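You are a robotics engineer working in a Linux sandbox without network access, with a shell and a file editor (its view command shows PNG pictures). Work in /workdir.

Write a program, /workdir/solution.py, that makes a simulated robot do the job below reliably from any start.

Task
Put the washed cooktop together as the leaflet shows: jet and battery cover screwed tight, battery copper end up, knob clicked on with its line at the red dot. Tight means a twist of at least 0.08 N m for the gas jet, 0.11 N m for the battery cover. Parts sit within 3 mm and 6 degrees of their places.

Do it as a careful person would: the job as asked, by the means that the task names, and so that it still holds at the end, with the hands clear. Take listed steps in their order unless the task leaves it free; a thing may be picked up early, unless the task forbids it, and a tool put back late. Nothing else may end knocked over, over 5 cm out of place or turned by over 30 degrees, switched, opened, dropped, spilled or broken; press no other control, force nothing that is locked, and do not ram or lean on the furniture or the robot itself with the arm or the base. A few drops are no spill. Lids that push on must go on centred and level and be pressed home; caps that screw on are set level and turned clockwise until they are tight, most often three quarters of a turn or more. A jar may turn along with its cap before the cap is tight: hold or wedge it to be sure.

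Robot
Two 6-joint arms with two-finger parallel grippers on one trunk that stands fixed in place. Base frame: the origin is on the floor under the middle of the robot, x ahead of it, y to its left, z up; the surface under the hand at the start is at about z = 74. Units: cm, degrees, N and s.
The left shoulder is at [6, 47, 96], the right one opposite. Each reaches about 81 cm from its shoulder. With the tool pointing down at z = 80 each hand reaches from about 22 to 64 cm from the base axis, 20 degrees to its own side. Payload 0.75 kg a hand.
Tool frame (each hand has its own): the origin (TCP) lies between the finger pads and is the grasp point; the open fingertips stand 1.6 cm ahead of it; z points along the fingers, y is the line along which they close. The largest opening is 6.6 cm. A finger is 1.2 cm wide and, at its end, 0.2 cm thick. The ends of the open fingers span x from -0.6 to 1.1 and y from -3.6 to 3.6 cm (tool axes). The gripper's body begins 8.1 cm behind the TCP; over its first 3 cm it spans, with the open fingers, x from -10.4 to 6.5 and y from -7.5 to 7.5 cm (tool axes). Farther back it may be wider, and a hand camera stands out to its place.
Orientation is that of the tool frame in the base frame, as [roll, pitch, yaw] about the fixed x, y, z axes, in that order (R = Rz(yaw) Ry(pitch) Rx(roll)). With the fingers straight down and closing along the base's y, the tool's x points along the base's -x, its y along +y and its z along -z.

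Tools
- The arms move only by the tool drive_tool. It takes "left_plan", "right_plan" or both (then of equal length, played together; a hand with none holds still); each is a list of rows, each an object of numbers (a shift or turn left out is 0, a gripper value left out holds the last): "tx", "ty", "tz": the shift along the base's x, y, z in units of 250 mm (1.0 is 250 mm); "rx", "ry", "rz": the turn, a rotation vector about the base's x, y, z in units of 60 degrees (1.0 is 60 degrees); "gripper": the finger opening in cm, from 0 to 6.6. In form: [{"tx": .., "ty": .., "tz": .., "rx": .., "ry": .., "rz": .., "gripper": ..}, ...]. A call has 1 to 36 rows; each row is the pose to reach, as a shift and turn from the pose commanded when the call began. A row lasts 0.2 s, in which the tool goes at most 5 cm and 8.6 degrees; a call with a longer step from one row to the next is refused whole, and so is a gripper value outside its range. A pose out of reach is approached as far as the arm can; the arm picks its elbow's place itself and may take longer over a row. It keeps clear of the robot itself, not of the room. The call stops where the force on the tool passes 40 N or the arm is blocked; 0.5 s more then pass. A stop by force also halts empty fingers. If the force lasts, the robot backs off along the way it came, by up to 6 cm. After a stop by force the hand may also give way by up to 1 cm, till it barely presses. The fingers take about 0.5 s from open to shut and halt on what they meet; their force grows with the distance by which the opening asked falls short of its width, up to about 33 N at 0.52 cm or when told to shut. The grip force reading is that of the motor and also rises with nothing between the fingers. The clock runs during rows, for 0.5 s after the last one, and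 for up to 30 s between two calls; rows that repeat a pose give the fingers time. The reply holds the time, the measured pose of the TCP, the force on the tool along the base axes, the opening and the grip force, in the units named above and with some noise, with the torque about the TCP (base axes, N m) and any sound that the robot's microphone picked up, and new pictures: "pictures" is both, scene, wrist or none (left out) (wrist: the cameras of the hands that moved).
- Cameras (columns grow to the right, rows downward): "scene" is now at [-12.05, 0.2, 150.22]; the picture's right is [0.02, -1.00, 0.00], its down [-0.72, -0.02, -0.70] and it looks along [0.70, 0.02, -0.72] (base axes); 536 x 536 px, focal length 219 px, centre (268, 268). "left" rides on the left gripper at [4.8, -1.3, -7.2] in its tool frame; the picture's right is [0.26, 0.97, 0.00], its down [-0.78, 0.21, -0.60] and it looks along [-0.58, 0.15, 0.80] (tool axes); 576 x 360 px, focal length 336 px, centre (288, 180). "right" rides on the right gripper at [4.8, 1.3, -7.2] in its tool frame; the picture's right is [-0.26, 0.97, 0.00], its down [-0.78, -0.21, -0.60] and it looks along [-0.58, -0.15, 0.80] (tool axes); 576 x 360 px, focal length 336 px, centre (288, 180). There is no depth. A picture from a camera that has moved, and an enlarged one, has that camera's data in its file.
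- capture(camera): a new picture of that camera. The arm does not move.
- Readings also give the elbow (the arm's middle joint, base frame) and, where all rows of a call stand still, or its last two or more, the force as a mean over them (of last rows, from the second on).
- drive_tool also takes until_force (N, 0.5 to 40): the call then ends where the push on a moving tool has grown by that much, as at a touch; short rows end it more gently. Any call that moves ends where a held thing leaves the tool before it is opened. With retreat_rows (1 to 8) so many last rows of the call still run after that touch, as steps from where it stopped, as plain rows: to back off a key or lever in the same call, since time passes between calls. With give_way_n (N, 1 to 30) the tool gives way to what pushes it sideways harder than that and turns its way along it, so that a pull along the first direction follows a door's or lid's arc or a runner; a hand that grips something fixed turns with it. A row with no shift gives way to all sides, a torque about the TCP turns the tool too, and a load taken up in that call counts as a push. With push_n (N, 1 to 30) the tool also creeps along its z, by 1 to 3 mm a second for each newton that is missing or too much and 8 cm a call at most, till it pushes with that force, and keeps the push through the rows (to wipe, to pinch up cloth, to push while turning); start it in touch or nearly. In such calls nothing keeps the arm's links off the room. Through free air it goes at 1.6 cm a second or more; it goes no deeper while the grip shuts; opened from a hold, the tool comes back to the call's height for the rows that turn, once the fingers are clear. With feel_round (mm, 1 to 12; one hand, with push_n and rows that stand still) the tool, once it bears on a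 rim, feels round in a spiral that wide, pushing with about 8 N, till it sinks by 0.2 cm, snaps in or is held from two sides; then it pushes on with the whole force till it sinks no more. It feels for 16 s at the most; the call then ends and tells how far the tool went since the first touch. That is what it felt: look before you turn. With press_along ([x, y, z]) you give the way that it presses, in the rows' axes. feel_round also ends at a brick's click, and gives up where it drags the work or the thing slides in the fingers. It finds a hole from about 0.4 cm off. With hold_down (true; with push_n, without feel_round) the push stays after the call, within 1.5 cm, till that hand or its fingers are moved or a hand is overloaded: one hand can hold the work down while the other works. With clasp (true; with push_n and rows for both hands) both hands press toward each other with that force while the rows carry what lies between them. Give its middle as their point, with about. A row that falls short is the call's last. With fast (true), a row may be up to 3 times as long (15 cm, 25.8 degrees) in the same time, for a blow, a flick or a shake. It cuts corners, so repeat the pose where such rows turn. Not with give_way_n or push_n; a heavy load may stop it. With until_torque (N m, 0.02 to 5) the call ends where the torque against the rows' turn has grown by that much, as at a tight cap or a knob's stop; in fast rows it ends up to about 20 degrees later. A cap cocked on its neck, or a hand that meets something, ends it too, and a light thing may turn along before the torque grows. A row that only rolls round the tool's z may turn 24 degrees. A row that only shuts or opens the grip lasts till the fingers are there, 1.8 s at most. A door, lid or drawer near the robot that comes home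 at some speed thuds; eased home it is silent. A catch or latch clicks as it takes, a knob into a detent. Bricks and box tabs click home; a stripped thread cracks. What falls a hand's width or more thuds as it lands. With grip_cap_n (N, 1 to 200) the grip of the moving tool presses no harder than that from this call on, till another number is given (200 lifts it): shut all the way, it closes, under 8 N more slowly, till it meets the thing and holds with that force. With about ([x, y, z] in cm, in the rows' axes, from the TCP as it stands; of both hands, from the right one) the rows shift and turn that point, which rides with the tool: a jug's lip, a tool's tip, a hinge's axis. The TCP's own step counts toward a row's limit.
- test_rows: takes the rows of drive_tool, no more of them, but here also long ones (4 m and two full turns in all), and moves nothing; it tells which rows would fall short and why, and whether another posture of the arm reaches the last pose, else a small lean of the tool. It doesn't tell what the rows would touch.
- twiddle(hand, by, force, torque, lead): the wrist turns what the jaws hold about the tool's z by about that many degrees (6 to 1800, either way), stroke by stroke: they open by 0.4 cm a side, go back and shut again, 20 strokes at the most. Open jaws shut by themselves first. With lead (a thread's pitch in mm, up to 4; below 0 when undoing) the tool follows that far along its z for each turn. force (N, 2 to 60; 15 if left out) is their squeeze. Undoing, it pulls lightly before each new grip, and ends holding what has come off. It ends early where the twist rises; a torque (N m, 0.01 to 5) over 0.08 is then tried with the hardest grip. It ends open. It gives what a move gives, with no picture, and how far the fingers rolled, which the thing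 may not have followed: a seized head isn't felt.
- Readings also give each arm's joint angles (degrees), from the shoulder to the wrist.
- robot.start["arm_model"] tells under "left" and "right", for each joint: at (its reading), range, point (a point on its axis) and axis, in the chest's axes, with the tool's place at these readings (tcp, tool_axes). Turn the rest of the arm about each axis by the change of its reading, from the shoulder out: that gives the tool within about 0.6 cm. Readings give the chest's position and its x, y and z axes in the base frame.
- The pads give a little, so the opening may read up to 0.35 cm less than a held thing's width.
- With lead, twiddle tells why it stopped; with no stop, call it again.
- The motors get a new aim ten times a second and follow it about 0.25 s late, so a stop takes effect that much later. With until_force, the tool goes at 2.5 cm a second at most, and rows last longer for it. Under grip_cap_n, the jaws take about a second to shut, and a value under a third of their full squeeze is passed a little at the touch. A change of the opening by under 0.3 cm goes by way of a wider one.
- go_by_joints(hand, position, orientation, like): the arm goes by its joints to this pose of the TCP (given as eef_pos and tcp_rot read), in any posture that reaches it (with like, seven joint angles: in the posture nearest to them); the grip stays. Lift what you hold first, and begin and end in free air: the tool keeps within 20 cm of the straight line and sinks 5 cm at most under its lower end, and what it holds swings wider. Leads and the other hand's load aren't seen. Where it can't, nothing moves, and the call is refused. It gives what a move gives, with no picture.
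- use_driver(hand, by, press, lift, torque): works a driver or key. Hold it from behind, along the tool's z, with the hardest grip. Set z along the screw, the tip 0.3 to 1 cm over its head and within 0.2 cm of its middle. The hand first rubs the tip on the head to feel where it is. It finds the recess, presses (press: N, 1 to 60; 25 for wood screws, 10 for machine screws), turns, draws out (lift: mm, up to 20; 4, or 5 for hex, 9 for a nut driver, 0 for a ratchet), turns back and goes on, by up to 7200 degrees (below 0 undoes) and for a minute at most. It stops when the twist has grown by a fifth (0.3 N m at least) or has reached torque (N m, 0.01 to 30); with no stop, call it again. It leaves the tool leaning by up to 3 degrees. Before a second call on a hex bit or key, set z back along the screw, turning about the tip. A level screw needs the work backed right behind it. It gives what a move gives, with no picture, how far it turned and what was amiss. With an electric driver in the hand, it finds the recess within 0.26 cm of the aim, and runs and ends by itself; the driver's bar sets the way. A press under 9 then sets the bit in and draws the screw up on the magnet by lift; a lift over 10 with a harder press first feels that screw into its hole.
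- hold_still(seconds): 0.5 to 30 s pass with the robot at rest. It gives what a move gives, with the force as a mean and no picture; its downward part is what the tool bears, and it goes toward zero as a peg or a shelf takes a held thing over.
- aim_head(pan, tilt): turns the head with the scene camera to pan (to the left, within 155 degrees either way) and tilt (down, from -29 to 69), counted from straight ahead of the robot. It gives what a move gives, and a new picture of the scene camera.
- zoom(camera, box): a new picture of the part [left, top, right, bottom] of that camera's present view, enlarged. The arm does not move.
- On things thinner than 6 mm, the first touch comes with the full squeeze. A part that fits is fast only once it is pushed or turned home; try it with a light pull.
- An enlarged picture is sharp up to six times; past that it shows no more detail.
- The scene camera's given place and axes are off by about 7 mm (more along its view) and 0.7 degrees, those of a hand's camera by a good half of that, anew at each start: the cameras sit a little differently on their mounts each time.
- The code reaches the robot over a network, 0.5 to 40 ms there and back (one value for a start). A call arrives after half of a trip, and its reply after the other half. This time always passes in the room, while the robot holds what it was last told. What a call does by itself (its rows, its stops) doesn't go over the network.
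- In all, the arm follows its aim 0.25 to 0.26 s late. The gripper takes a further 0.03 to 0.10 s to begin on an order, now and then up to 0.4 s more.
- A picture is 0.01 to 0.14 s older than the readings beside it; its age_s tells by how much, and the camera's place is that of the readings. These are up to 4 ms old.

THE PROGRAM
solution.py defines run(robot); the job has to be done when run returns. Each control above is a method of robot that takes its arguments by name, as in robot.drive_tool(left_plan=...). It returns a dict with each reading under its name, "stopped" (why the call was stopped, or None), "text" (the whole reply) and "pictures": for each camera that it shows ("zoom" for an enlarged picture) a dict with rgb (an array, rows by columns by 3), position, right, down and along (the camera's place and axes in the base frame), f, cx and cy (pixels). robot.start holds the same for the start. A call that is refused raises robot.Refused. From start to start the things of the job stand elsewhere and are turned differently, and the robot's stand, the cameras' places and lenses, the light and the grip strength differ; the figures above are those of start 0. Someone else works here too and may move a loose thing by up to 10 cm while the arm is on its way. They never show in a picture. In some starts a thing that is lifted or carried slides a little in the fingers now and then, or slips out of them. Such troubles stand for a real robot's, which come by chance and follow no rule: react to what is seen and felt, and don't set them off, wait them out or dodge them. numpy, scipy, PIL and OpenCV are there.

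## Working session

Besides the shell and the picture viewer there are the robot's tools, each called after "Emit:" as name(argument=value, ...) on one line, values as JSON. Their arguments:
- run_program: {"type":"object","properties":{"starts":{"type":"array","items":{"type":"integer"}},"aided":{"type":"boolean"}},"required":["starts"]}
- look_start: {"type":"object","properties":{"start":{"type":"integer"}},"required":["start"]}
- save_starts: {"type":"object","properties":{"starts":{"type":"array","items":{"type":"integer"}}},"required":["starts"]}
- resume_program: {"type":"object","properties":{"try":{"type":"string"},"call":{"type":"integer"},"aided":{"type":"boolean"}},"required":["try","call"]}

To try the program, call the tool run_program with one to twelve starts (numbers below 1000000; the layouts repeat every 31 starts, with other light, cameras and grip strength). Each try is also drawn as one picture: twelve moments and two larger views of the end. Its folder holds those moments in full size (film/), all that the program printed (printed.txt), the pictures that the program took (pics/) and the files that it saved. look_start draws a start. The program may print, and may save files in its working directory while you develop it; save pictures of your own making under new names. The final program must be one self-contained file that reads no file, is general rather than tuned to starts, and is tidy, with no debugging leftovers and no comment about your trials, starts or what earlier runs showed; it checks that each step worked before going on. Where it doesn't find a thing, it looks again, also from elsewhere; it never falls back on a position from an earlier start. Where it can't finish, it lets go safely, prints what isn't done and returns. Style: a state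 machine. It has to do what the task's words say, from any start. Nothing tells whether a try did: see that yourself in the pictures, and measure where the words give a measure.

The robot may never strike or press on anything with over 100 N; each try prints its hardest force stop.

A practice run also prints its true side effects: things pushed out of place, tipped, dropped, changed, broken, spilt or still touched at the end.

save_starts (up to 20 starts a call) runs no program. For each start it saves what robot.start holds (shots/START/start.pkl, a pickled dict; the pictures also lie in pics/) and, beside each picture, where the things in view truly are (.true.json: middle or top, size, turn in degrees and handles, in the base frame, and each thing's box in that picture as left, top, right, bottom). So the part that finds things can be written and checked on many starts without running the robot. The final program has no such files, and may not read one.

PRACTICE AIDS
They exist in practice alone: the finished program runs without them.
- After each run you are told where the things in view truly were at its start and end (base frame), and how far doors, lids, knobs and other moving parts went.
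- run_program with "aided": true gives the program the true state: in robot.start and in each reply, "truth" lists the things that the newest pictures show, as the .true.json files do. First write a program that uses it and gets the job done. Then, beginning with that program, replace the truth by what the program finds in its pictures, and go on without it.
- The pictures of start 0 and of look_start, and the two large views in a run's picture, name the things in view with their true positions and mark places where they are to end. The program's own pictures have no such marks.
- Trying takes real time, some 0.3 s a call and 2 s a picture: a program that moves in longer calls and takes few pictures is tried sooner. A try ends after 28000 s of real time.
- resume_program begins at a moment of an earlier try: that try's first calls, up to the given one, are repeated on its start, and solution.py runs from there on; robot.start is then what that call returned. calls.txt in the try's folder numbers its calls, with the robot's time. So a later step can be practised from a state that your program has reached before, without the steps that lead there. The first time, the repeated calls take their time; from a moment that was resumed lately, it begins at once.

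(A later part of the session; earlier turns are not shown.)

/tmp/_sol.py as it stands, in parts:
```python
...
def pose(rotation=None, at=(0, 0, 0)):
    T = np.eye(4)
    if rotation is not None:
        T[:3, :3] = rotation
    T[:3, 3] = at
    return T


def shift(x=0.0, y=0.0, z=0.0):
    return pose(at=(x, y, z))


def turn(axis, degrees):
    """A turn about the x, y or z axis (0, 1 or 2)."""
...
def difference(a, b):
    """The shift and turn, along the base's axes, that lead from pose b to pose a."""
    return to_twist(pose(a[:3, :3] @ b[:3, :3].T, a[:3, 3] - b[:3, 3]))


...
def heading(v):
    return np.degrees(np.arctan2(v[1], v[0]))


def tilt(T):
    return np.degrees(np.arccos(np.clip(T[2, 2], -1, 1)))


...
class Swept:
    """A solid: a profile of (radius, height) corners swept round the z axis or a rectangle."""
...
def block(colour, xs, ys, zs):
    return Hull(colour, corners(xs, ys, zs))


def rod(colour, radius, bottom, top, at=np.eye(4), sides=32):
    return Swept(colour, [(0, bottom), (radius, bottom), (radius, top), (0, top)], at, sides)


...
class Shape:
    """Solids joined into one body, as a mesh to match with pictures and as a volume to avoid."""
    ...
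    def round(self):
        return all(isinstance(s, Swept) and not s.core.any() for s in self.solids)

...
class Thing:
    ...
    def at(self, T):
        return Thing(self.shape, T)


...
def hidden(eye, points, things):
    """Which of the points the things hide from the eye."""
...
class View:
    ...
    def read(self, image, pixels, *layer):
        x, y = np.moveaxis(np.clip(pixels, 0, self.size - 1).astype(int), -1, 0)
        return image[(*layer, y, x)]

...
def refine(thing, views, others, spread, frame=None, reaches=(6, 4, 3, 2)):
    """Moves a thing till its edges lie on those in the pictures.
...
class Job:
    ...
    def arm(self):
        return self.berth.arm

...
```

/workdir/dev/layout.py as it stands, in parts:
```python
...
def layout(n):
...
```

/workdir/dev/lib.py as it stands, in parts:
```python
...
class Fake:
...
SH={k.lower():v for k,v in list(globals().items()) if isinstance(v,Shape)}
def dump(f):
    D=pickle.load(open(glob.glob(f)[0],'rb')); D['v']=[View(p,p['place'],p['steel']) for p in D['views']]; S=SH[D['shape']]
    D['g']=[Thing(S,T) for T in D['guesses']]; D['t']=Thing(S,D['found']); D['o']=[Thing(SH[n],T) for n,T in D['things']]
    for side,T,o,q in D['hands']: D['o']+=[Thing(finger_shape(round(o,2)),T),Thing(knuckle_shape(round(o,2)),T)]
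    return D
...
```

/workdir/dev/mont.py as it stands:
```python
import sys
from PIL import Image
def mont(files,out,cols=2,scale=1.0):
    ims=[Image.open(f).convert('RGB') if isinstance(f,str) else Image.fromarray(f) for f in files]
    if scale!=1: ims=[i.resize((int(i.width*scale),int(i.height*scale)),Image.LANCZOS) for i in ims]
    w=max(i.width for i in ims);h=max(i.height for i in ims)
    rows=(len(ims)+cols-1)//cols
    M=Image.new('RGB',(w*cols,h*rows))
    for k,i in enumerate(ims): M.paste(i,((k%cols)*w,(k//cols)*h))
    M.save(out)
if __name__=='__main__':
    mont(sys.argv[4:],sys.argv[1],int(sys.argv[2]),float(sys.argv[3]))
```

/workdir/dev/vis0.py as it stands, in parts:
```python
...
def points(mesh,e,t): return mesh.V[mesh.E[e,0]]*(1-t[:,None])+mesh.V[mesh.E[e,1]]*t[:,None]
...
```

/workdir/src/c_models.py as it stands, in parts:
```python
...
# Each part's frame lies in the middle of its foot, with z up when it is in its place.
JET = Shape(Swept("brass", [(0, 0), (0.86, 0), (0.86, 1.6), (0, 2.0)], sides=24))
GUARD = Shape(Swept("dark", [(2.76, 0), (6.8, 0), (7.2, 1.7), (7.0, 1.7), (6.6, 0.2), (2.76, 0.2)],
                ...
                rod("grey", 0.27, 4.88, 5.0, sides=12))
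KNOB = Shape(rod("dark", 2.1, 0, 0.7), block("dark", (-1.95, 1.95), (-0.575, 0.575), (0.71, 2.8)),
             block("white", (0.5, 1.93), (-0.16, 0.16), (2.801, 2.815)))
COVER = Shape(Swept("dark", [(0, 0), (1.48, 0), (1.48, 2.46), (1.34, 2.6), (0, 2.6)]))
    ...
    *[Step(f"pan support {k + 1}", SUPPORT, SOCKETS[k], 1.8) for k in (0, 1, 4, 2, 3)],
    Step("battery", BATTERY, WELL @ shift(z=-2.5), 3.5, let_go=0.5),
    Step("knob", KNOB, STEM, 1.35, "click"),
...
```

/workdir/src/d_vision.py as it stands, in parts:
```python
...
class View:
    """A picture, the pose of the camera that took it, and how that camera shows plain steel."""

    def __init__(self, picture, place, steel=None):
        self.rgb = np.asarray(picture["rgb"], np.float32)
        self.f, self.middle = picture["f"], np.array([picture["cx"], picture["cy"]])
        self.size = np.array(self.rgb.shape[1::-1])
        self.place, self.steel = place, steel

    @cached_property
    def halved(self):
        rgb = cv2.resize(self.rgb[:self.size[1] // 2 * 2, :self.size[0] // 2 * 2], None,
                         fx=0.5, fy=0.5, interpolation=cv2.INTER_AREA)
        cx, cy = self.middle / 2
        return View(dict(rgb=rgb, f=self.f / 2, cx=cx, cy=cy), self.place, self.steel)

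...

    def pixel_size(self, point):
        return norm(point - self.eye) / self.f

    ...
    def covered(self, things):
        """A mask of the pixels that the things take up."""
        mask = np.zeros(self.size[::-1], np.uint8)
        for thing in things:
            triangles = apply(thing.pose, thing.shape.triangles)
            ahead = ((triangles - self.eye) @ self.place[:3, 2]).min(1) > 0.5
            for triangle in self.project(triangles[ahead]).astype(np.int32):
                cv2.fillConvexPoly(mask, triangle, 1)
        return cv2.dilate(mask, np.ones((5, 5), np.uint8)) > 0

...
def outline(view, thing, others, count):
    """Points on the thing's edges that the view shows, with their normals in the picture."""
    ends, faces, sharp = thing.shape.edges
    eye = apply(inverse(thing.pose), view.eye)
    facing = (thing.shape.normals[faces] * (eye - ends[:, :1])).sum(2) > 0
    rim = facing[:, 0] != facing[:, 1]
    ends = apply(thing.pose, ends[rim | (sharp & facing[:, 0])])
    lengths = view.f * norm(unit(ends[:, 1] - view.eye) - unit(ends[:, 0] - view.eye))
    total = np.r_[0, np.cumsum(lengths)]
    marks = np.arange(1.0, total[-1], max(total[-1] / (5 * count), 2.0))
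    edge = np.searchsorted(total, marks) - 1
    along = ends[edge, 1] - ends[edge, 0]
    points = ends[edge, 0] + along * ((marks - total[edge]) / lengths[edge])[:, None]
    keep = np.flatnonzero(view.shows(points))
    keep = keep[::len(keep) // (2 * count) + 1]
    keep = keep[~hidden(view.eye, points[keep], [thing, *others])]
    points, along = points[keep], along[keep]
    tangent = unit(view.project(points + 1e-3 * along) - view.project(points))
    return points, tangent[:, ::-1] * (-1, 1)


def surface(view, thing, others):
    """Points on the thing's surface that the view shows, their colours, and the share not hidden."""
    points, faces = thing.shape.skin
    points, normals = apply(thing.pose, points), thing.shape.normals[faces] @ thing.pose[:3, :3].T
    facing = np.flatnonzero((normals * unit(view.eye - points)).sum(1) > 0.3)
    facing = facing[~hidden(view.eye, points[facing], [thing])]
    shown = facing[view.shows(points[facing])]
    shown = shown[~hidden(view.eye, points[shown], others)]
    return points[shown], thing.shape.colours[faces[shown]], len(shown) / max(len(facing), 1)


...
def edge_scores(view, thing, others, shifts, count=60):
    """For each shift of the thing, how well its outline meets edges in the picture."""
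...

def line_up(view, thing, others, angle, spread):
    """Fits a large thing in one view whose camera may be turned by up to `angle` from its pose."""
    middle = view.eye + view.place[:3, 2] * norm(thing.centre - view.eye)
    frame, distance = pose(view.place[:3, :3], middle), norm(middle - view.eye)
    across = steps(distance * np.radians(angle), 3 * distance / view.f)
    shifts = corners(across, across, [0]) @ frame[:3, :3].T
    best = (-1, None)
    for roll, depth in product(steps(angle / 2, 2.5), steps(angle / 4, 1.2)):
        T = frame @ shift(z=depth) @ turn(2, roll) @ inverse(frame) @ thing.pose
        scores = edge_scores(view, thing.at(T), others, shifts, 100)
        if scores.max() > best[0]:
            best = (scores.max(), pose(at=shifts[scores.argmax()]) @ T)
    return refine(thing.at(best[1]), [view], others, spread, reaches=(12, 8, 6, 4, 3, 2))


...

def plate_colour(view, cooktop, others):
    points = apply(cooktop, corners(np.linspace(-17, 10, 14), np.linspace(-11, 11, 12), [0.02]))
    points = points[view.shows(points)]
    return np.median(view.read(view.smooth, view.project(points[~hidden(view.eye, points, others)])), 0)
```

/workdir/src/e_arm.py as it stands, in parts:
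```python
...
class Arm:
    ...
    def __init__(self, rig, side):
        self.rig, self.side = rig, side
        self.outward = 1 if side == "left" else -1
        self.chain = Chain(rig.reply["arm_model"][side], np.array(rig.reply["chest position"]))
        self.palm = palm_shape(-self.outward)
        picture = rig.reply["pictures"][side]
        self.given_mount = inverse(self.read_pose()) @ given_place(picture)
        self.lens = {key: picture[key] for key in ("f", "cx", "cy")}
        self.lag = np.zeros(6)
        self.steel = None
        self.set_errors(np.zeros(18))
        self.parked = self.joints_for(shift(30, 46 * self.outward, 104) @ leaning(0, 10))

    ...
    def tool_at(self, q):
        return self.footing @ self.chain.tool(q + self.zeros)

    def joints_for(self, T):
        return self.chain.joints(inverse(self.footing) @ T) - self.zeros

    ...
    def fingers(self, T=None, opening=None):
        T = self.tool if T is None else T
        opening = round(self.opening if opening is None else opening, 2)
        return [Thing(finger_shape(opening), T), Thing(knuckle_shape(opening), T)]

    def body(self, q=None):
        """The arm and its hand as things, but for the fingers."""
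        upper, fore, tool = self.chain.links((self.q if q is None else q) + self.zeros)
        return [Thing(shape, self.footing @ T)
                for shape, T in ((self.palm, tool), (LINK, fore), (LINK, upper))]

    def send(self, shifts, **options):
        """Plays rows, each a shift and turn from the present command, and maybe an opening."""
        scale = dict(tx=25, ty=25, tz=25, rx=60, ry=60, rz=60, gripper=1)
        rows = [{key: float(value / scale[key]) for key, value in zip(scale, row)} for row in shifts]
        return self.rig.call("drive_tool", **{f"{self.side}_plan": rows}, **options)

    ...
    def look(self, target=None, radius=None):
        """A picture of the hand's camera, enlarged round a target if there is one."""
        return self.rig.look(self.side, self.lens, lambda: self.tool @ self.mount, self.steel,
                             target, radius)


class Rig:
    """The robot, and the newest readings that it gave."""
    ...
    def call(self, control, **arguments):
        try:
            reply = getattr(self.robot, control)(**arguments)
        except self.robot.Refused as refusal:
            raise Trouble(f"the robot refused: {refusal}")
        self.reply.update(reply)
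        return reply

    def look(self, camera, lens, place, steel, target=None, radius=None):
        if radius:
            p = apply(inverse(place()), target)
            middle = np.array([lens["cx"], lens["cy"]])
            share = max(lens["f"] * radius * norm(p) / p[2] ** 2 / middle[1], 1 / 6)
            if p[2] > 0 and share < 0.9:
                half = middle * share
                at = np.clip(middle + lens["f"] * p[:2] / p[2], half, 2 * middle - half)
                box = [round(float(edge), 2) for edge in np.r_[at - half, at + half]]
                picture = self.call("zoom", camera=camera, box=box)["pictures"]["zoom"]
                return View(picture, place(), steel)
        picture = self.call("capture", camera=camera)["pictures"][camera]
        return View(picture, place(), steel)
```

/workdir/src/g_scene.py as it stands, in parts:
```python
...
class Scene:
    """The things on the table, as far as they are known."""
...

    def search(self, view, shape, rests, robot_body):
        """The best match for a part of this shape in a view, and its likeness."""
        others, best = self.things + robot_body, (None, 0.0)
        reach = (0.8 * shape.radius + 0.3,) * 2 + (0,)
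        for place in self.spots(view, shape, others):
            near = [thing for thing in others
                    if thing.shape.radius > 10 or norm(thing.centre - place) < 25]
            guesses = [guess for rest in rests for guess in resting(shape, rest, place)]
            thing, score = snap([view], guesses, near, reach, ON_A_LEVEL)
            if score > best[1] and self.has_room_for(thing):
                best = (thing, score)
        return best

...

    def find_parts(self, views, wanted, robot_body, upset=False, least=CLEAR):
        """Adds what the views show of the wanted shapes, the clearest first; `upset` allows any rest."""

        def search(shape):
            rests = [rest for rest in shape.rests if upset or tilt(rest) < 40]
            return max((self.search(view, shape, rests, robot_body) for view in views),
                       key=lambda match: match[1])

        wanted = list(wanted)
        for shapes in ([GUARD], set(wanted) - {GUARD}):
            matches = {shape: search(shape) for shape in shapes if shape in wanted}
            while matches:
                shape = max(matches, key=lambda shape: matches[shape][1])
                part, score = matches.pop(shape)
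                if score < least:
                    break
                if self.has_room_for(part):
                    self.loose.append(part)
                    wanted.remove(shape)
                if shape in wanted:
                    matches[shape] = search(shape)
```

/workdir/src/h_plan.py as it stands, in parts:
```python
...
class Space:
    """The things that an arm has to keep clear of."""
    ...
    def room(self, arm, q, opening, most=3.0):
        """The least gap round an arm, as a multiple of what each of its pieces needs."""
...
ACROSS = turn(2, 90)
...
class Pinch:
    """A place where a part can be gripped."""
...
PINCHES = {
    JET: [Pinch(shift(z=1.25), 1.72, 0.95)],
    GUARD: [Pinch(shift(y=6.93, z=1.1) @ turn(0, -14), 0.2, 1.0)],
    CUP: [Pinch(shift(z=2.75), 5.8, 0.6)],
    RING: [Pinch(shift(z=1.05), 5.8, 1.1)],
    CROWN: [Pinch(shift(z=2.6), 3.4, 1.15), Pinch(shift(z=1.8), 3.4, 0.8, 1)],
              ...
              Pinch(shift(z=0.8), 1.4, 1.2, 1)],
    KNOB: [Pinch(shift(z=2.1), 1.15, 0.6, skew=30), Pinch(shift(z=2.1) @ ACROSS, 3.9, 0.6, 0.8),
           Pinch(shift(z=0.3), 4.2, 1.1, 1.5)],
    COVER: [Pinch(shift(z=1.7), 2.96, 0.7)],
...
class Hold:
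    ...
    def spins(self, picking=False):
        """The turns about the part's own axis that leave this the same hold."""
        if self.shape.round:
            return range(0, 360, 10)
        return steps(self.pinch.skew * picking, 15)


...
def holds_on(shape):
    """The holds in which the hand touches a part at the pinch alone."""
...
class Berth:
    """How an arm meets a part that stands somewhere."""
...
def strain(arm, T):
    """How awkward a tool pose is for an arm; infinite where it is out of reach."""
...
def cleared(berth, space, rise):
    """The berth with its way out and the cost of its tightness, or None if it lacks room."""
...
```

View /tmp/a.png

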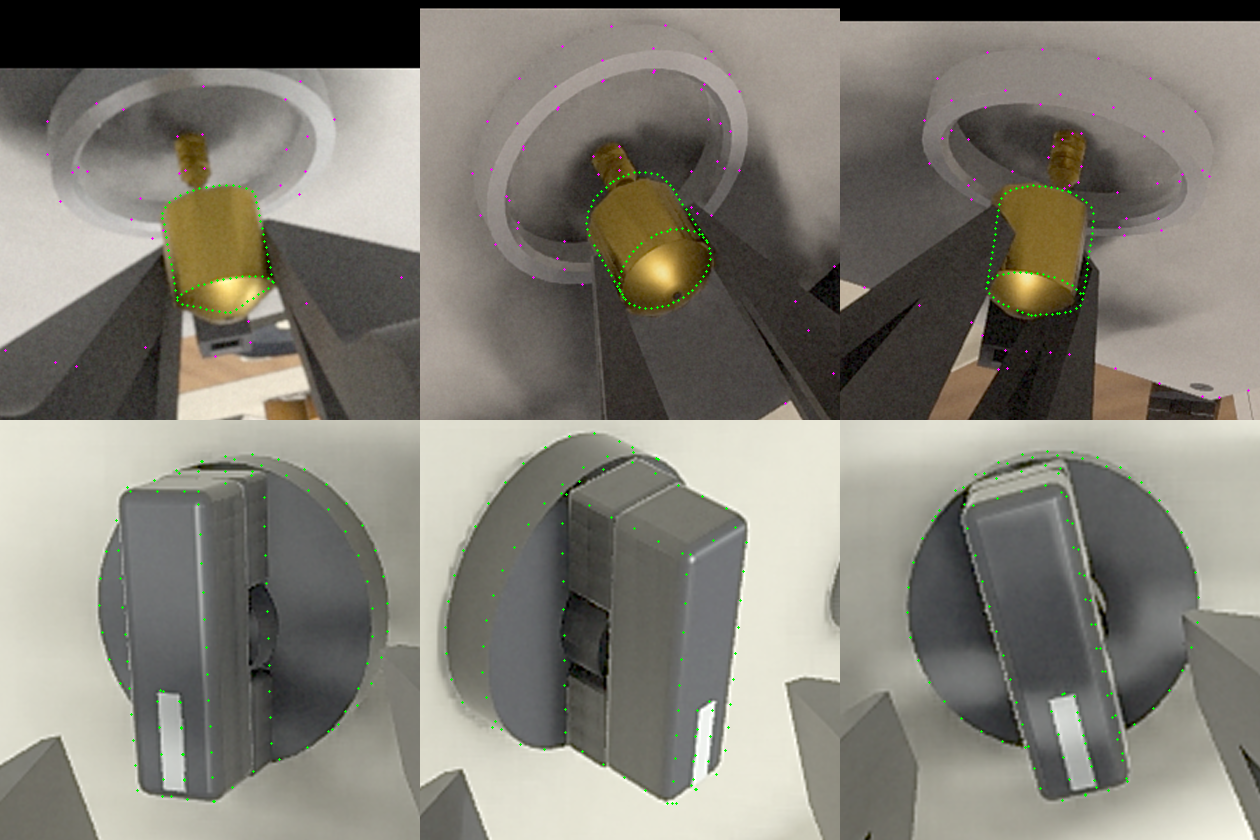

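```bash
cd /workdir && cat > /tmp/f1.py <<'E'
exec(open('dev/lib.py').read())
def ev(S,files):
    out=[]
    for f in files:
        D=dump(f); t=Thing(S,D['found']); o=[x for x in D['o'] if x.shape.radius>4]
        fit=refine(t,D['v'],o,(.3,.3,.3,4,4,4),reaches=(10,8,6,4,3,2,2)); out.append((fit.agreement,tilt(fit.pose),fit.pose[2,3]))
    return np.array(out)
F=['runs/017_start1/o001*.pkl','runs/017_start1/o006*.pkl','runs/017_start1/o007*.pkl','runs/017_start4/o003*.pkl','runs/017_start4/o010*.pkl','runs/017_start4/o011*.pkl']
for R,h,r,H in [(.86,1.6,.001,2),(.86,1.6,.2,2),(.86,1.6,.3,2),(.86,1.6,.4,2),(.86,1.55,.3,2),(.86,1.65,.3,2),(.88,1.6,.3,2),(.84,1.6,.3,2)]:
    e=ev(Shape(Swept('brass',[(0,0),(R,0),(R,h),(r,H),(0,H)],sides=24)),F); print(R,h,r,H,e[:,0].mean().round(3),e[:,0],e[:,1],e[:,2])
F=['runs/017_start1/o013*.pkl','runs/017_start4/o019*.pkl','runs/017_start4/o020*.pkl']
for h,L,w,H,hub in [(.7,1.95,.575,2.8,0),(.8,1.95,.575,2.8,0),(.8,1.95,.55,2.78,.7),(.8,1.9,.55,2.75,.7),(.85,1.95,.55,2.75,.72),(.8,1.93,.55,2.8,.75),(.8,1.97,.55,2.75,.7)]:
    S=Shape(rod("dark",2.1,0,h),block("dark",(-L,L),(-w,w),(h+.01,H)),block("white",(.6,1.8),(-.16,.16),(H+.001,H+.015)),*([rod('dark',hub,h+.01,1.55,sides=16)] if hub else []))
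    e=ev(S,F); print(h,L,w,H,hub,e[:,0].mean().round(3),e[:,0],e[:,1],e[:,2])
E
python /tmp/f1.py; cat dev/layout.py; cat /tmp/p1.py
```

```text
0.86 1.6 0.001 2 0.799 [0.78 0.77 0.76 0.88 0.78 0.83] [0.48 0.8  0.94 0.38 0.75 0.38] [74.05 82.27 80.9  74.03 82.36 80.92]
0.86 1.6 0.2 2 0.809 [0.75 0.79 0.79 0.87 0.78 0.87] [0.58 0.87 0.84 0.36 0.8  0.24] [74.05 82.27 80.9  74.04 82.36 80.92]
0.86 1.6 0.3 2 0.832 [0.72 0.83 0.81 0.85 0.86 0.92] [0.49 0.89 0.72 0.38 0.66 0.35] [74.05 82.27 80.9  74.03 82.36 80.92]
0.86 1.6 0.4 2 0.772 [0.68 0.78 0.76 0.77 0.78 0.86] [0.43 0.69 1.17 0.37 0.71 0.91] [74.05 82.27 80.89 74.03 82.34 80.91]
0.86 1.55 0.3 2 0.751 [0.7  0.71 0.72 0.79 0.74 0.86] [2.01 0.58 0.99 2.05 1.07 2.18] [74.04 82.31 80.94 74.04 82.37 80.94]
0.86 1.65 0.3 2 0.761 [0.7  0.69 0.76 0.82 0.72 0.88] [1.09 2.59 0.93 1.2  0.64 0.77] [73.97 82.26 80.88 74.01 82.34 80.9 ]
0.88 1.6 0.3 2 0.89 [0.81 0.89 0.86 0.91 0.91 0.95] [0.74 1.03 0.51 0.52 0.58 0.64] [74.01 82.28 80.91 74.02 82.36 80.92]
0.84 1.6 0.3 2 0.707 [0.68 0.78 0.75 0.6  0.7  0.73] [1.38 0.71 0.9  0.35 1.06 0.19] [74.01 82.27 80.89 74.03 82.35 80.92]
0.7 1.95 0.575 2.8 0 0.753 [0.65 0.75 0.86] [0.64 0.74 1.75] [74.05 74.45 74.44]
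0.8 1.95 0.575 2.8 0 0.783 [0.7  0.81 0.84] [1.16 0.69 1.37] [74.04 74.45 74.37]
0.8 1.95 0.55 2.78 0.7 0.788 [0.68 0.79 0.89] [0.24 0.49 1.46] [74.05 74.44 74.37]
0.8 1.9 0.55 2.75 0.7 0.764 [0.65 0.77 0.87] [0.58 0.5  2.4 ] [74.04 74.45 74.37]
0.85 1.95 0.55 2.75 0.72 0.773 [0.65 0.77 0.89] [1.14 1.06 1.39] [74.07 74.44 74.33]
0.8 1.93 0.55 2.8 0.75 0.781 [0.7  0.79 0.85] [0.73 0.62 2.01] [74.05 74.43 74.36]
0.8 1.97 0.55 2.75 0.7 0.788 [0.69 0.79 0.88] [0.37 0.58 1.16] [74.05 74.45 74.37]
exec(open('/workdir/dev/data.py').read())
def layout(n):
    T={}
    for f in glob.glob(f'/workdir/shots/{n}/pics/*.true.json'):
        d=json.load(open(f)); d=d if isinstance(d,list) else d.get('things',d)
        for t in d:
            if 'centre' in t: T[(t['name'],round(t['centre'][0]),round(t['centre'][1]))]=t
    if n in RUNS:
        for t in pickle.load(open(RUNS[n],'rb')).get('truth',[]): T[(t['name'],round(t['centre'][0]),round(t['centre'][1]))]=t
    return list(T.values())
def true_scene(n):
    T=layout(n); c=[t for t in T if 'cooktop' in t['name']][0]
    W=shift(c['centre'][0],c['centre'][1],80.8)@turn(2,c['yaw']+90)@shift(2.55); sc=Scene(W)
    for t in sorted([t for t in T if 'tray' in t['name']],key=lambda t:-t['centre'][1]):
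        sc.trays.append(Thing(RACK_TRAY if t['centre'][1]<0 else TRAY,shift(*t['centre'][:2],74)@turn(2,t['yaw']+90)))
    sc.furniture=[Thing(TABLE,shift(z=74)),Thing(WALL,shift(60,-63,74)),Thing(TRUNK,np.eye(4)),Thing(LEAFLET,shift(W[0,3]+17,W[1,3],74))]
    for t,th in truth_things(dict(truth=T)):
        if th.shape is CAP and t['tilt']>20:
            th=Thing(CAP,shift(*t['centre'][:2],t['centre'][2]-1.0)@turn(2,t['yaw'])@CAP.rests[2])
        sc.loose.append(th)
    return sc
exec(open('/workdir/dev/layout.py').read())
rig=Rig(Fake(0))
def desc(b): 
    return '%s l%d az%d'%(b.arm.side[0],180-tilt(b.tool),heading(b.tool[:,2]))
V=len(sys.argv)<5
order=sys.argv[1]; S=[s for s in STEPS if s.shape is SUPPORT]; S=[[s for s in S if s.name[-1]==str(int(k)+1)][0] for k in order[:5]]
ST=STEPS[:6]+S+STEPS[11:]
for n in map(int,sys.argv[2:]):
    sc=true_scene(n); out=[]; t0=time.time()
    for st in ST:
        parts=[p for p in sc.loose if p.shape is st.shape]
        if not parts: continue
        p=parts[0]
        if len(order)==5 or st.shape is SUPPORT:
          t=time.time(); pl=Planner(rig,sc,st)
          R=[(pl.fetching(p),p) for p in parts]; (c,pick),p=min(R,key=lambda r:r[0][0]); o='%s %.1f'%(st.name.split()[-1],c)
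          if pick:
            o+=' %s h%d'%(desc(pick),PINCHES[st.shape].index(pick.hold.pinch)); b=pick
            pp=pl.placing(b.arm,b.hold)
            if pp and pp.cost+pick.cost<c+.01: o+='>%s s%d'%(desc(pp),pp.stroke)
            else:
                m=pl.passing([pick])
                if m and m.cost<c+.01: b=m.taking; o+=' HO h%d>%s'%(PINCHES[st.shape].index(b.hold.pinch),desc(pl.placing(b.arm,b.hold)))
                else: o+=' PUT'
          if V or c>4.5 or 'HO' in o: out.append(o+' (%d %.0fs)'%(len(pl.endings),time.time()-t))
        sc.loose.remove(p); sc.fitted.append(p.at(sc.place_of(st)))
    print(order,n,sc.cooktop.pose[:2,3],round(time.time()-t0),' | '.join(out),flush=True)
```

```bash
cd /workdir && python - <<'E'
import re
def sub(p,*pairs):
    s=open(p).read()
    for a,b in pairs:
        assert a in s,(p,a)
        s=s.replace(a,b)
    open(p,'w').write(s)
open('dev/ed.py','w').write('''def sub(p,*pairs):
    p='/workdir/'+p; s=open(p).read()
    for a,b in pairs:
        assert a in s,(p,a)
        s=s.replace(a,b)
    open(p,'w').write(s)
''')
sub('src/c_models.py',
('[(0, 0), (0.86, 0), (0.86, 1.6), (0, 2.0)], sides=24))','[(0, 0), (0.89, 0), (0.89, 1.6), (0.3, 2.0), (0, 2.0)], sides=24))'),
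('''KNOB = Shape(rod("dark", 2.1, 0, 0.7), block("dark", (-1.95, 1.95), (-0.575, 0.575), (0.71, 2.8)),
             block("white", (0.5, 1.93), (-0.16, 0.16), (2.801, 2.815)))''',
'''KNOB = Shape(rod("dark", 2.1, 0, 0.8), rod("dark", 0.72, 0.81, 1.55, sides=16),
             block("dark", (-1.96, 1.96), (-0.55, 0.55), (0.81, 2.78)),
             block("white", (0.6, 1.85), (-0.16, 0.16), (2.781, 2.795)))'''),
('WELL @ shift(z=-2.5), 3.5, let_go=0.5','WELL @ shift(z=-2.8), 3.8, let_go=0.6'))
sub('src/h_plan.py',('Pinch(shift(z=2.1), 1.15, 0.6, skew=30), Pinch(shift(z=2.1) @ ACROSS, 3.9, 0.6, 0.8)','Pinch(shift(z=2.3), 1.15, 0.95, skew=30), Pinch(shift(z=2.1) @ ACROSS, 3.9, 0.6, 0.8)'),
('Pinch(shift(z=0.3), 4.2, 1.1, 1.5)','Pinch(shift(z=0.4), 4.2, 1.1, 1.5)'))
sub('src/d_vision.py',
('''    """A picture, the pose of the camera that took it, and how that camera shows plain steel."""

    def __init__(self, picture, place, steel=None):''','''    """A picture with its camera's pose, how that shows plain steel, and the robot's body then."""

    def __init__(self, picture, place, steel=None, body=()):'''),
('self.place, self.steel = place, steel','self.place, self.steel, self.body = place, steel, body'),
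('cx=cx, cy=cy), self.place, self.steel)','cx=cx, cy=cy), self.place, self.steel, self.body)'),
('    def pixel_size(self, point):','''    def hides(self, points, things):
        return hidden(self.eye, points, [*things, *self.body])

    def pixel_size(self, point):'''),
('keep[~hidden(view.eye, points[keep], [thing, *others])]','keep[~view.hides(points[keep], [thing, *others])]'),
('shown[~hidden(view.eye, points[shown], others)]','shown[~view.hides(points[shown], others)]'),
('''        """A mask of the pixels that the things take up."""
        mask = np.zeros(self.size[::-1], np.uint8)
        for thing in things:''','''        """A mask of the pixels that the things and the robot take up."""
        mask = np.zeros(self.size[::-1], np.uint8)
        for thing in [*things, *self.body]:'''),
('def line_up(view, thing, others, angle, spread):','def line_up(view, thing, angle, spread):'),
('edge_scores(view, thing.at(T), others, shifts, 100)\n        if scores.max() > best[0]:\n            best = (scores.max(), pose(at=shifts[scores.argmax()]) @ T)\n    return refine(thing.at(best[1]), [view], others,','edge_scores(view, thing.at(T), [], shifts, 100)\n        if scores.max() > best[0]:\n            best = (scores.max(), pose(at=shifts[scores.argmax()]) @ T)\n    return refine(thing.at(best[1]), [view], [],'),
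('def plate_colour(view, cooktop, others):','def plate_colour(view, cooktop):'),
('points[~hidden(view.eye, points, others)]','points[~view.hides(points, [])]'))
sub('src/g_scene.py',
('def search(self, view, shape, rests, robot_body):','def search(self, view, shape, rests):'),
('self.things + robot_body, (None, 0.0)','self.things, (None, 0.0)'),
('views, wanted, robot_body, upset','views, wanted, upset'),
('shape, rests, robot_body) for','shape, rests) for'))
sub('src/e_arm.py',
('''    def look(self, camera, lens, place, steel, target=None, radius=None):
''','''    def look(self, camera, lens, place, steel, target=None, radius=None):
        """A view by a camera, enlarged round a target if a radius is given."""
        box = None
'''),
('''                picture = self.call("zoom", camera=camera, box=box)["pictures"]["zoom"]
                return View(picture, place(), steel)
        picture = self.call("capture", camera=camera)["pictures"][camera]
        return View(picture, place(), steel)''','''        if box:
            picture = self.call("zoom", camera=camera, box=box)["pictures"]["zoom"]
        else:
            picture = self.call("capture", camera=camera)["pictures"][camera]
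        return View(picture, place(), steel, self.left.whole() + self.right.whole())'''),
('''    def send(self, shifts''','''    def whole(self):
        return self.fingers() + self.body()

    def send(self, shifts'''))
E
cat > /tmp/f2.py <<'E'
exec(open('dev/lib.py').read())
D=dump('runs/017_start1/o013*.pkl'); rig=Rig(Fake(1)); arm=rig.right
side,T,o,q=D['hands'][1]; print(difference(T,arm.tool_at(q)))
sc=Scene(D['W']); sc.things; part=D['t']
oth=[t for t in D['o'] if t.shape in SH.values()]
print([(k,t.centre) for t in oth for k,s in SH.items() if s is t.shape and k in('wall','leaflet','rack_tray')], part.centre, heading(part.pose[:,0]))
sp=Space(oth+[part])
for h in holds_on(KNOB):
    for spin in h.spins(True):
        T=part.pose@turn(2,spin)@h.tool; q=arm.joints_for(T)
        if q[2]>20 and 180-tilt(T)<80: 
            b=Berth(arm,h,spin,T,0)
            print(PINCHES[KNOB].index(h.pinch),spin,round(180-tilt(T)),round(heading(T[:,2])),q.round(),round(strain(arm,T),1),round(strain(arm,shift(z=2.5)@T),1),round(sp.room(arm,q,h.opening),1),bool(cleared(b,sp,2.5)))
print(arm.chain.crook, rig.reply['arm_model']['right']['range'])
E
python /tmp/f2.py
```

```text
[ 0.39  0.9  -0.13 -3.09 -2.13  1.47]
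[('rack_tray', array([ 50.19, -31.29,  75.7 ])), ('leaflet', array([85.03, -2.27, 86.9 ])), ('wall', array([ 62.11, -69.12, 119.  ]))] [ 78.68 -33.18  75.46] 45.65562183962831
0 -30.0 42 15 [10. 78. 21.  5. 40. -9.] inf inf 2.7 True
0 -30.0 42 15 [ 10.  75.  27.   6.  37. 170.] inf inf 2.7 False
0 -30.0 48 15 [ 10.  71.  38.  10.  24. -14.] inf 1.5 2.8 True
0 -15.0 48 30 [  6.  76.  27.  31.  36. -44.] inf inf 3.0 True
0 -30.0 48 15 [ 10.  70.  40.  11.  22. 165.] inf 2.7 1.4 True
0 -15.0 48 30 [  6.  75.  30.  33.  34. 134.] inf inf 1.2 True
0 -30.0 54 15 [  9.  68.  46.  22.  12. -26.] inf 1.8 2.8 True
0 -15.0 54 30 [  5.  72.  38.  49.  27. -61.] inf inf 3.0 True
0 -30.0 54 15 [  9.  68.  48.  25.  11. 152.] inf inf -0.3 False
0 -15.0 54 30 [  5.  72.  40.  51.  26. 116.] inf 1.8 -0.5 False
0 -30.0 60 15 [  9.  68.  52.  82.   5. -86.] inf inf 0.8 False
0 -15.0 60 30 [  5.  71.  44.  72.  23. -85.] inf 1.7 1.3 True
0 -30.0 60 15 [ 9. 68. 53. 92.  5. 84.] inf inf -2.8 False
0 -15.0 60 30 [ 5. 71. 45. 74. 23. 93.] inf 1.8 -2.8 False
0 -30.0 66 15 [   9.   68.   55.  148.   11. -152.] inf inf -0.1 False
0 -15.0 66 30 [   4.   71.   48.   96.   24. -108.] inf 2.0 -0.1 False
0 0.0 66 45 [  0.  84.  21.  71.  43. -87.] inf inf -0.0 False
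0 -30.0 66 15 [  9.  68.  56. 150.  11.  26.] inf inf -3.9 False
0 -15.0 66 30 [ 4. 72. 48. 98. 24. 70.] inf 1.9 -3.9 False
0 0.0 66 45 [ 0. 84. 22. 72. 43. 91.] inf inf -3.9 False
0 -30.0 72 15 [   9.   69.   57.  161.   19. -165.] inf 4.2 -1.9 False
0 -15.0 72 31 [   4.   73.   50.  114.   28. -126.] inf inf -1.8 False
0 0.0 72 46 [ -0.  85.  24.  83.  43. -99.] inf inf -1.8 False
0 -30.0 72 15 [  9.  70.  57. 162.  20.  15.] inf 3.2 -4.1 False
0 -15.0 72 31 [  4.  73.  50. 115.  28.  53.] inf inf -4.1 False
0 0.0 72 46 [-0. 85. 24. 83. 43. 81.] inf inf -4.2 False
0 -30.0 78 16 [   9.   72.   57.  166.   27. -169.] inf inf -3.5 False
0 -15.0 78 31 [   4.   75.   50.  126.   33. -137.] inf inf -3.5 False
0 0.0 78 46 [  -1.   87.   23.   93.   45. -107.] inf inf -3.5 False
0 -30.0 78 16 [  9.  72.  57. 166.  28.  10.] inf 3.5 -4.0 False
0 -15.0 78 31 [  4.  76.  49. 126.  33.  42.] inf inf -4.0 False
0 0.0 78 46 [-1. 88. 22. 92. 45. 73.] inf inf -4.0 False
11.168390788470118 [[-175.0, 175.0], [-104.0, 70.0], [0.0, 0.0], [2.0, 178.0], [-175.0, 175.0], [-105.0, 126.0], [-175.0, 175.0]]
```

```bash
cd /workdir && cat > /tmp/f3.py <<'E'
exec(open('dev/layout.py').read())
for n in range(34):
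    T=layout(n); far=[]
    for t in T:
        if 'tray' in t['name'] or 'cooktop' in t['name']: continue
        c=np.array(t['centre']); r=np.hypot(c[0]-6,abs(c[1])-47)
        if r>60 or r<24: far.append('%s %s r%.1f'%(t['name'].split()[-1],c[:2],r))
    print(n,[t['centre'][:2] for t in T if 'cooktop' in t['name']],len(T),far)
E
python /tmp/f3.py
```

```text
0 [[43.1, -1.6]] 16 []
1 [[52.3, -1.0]] 17 ['knob [ 78.  -34.4] r73.1']
2 [[46.3, -1.2]] 16 []
3 [[52.7, -1.2]] 16 ['cap [ 72.7 -32.1] r68.3']
4 [[43.0, -1.5]] 17 ['jet [ 71.  -37.9] r65.6']
5 [[52.8, -2.0]] 16 ['cap [ 70.5 -28.8] r67.0']
6 [[50.5, -1.7]] 16 ['knob [ 65.2 -36. ] r60.2']
7 [[50.1, -1.2]] 16 ['cap [ 69.6 -45.6] r63.6']
8 [[42.1, -1.5]] 16 []
9 [[47.5, -1.6]] 16 ['cap [ 66.1 -39.1] r60.6']
10 [[52.6, -1.0]] 16 []
11 [[45.5, -6.1]] 17 ['cap [ 61.6 -23.4] r60.4']
12 [[41.7, -2.0]] 17 []
13 [[49.2, -1.5]] 16 ['jet [ 74.1 -40.4] r68.4']
14 [[42.1, -1.5]] 16 []
15 [[50.4, -1.9]] 16 ['cap [ 64.3 -22.4] r63.3', 'jet [ 69.3 -40.2] r63.7']
16 [[52.1, -1.5]] 16 ['ring [61.8 23.8] r60.4', 'cap [ 63.3 -25.8] r61.1']
17 [[52.1, -1.5]] 16 ['cap [ 68.2 -18.6] r68.4']
18 [[42.8, -1.3]] 16 ['crown [26.1 39.6] r21.4', 'finger [ 27.3 -38.2] r23.0']
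19 [[47.1, -1.5]] 16 ['jet [ 69.9 -43.8] r64.0']
20 [[44.5, -6.2]] 16 ['crown [54.4 10.6] r60.6', 'cap [ 73.3 -39. ] r67.8']
21 [[42.1, -1.5]] 16 ['jet [ 69.1 -40.8] r63.4']
22 [[45.6, -1.3]] 16 ['jet [ 65.8 -41. ] r60.1']
23 [[47.1, -1.5]] 17 []
24 [[42.1, -1.5]] 16 ['cap [ 65.9 -28.8] r62.6']
25 [[45.5, -1.0]] 16 ['knob [ 70.2 -31.4] r66.1']
26 [[51.7, -2.0]] 16 ['ring [61.6 19.9] r61.9', 'jet [ 70.6 -44.1] r64.7', 'knob [ 69.7 -38.6] r64.3']
27 [[50.5, -1.3]] 16 ['cap [ 67.2 -18.9] r67.3']
28 [[52.1, -1.5]] 16 ['cap [ 69.  -29.1] r65.5']
29 [[48.1, -1.5]] 16 ['knob [ 70.5 -32.7] r66.1']
30 [[51.7, -2.1]] 17 ['cap [ 69.6 -27.8] r66.4']
31 [[43.1, -1.6]] 16 []
32 [[52.3, -1.0]] 16 ['knob [ 78.  -34.4] r73.1']
33 [[46.3, -1.2]] 16 []
```

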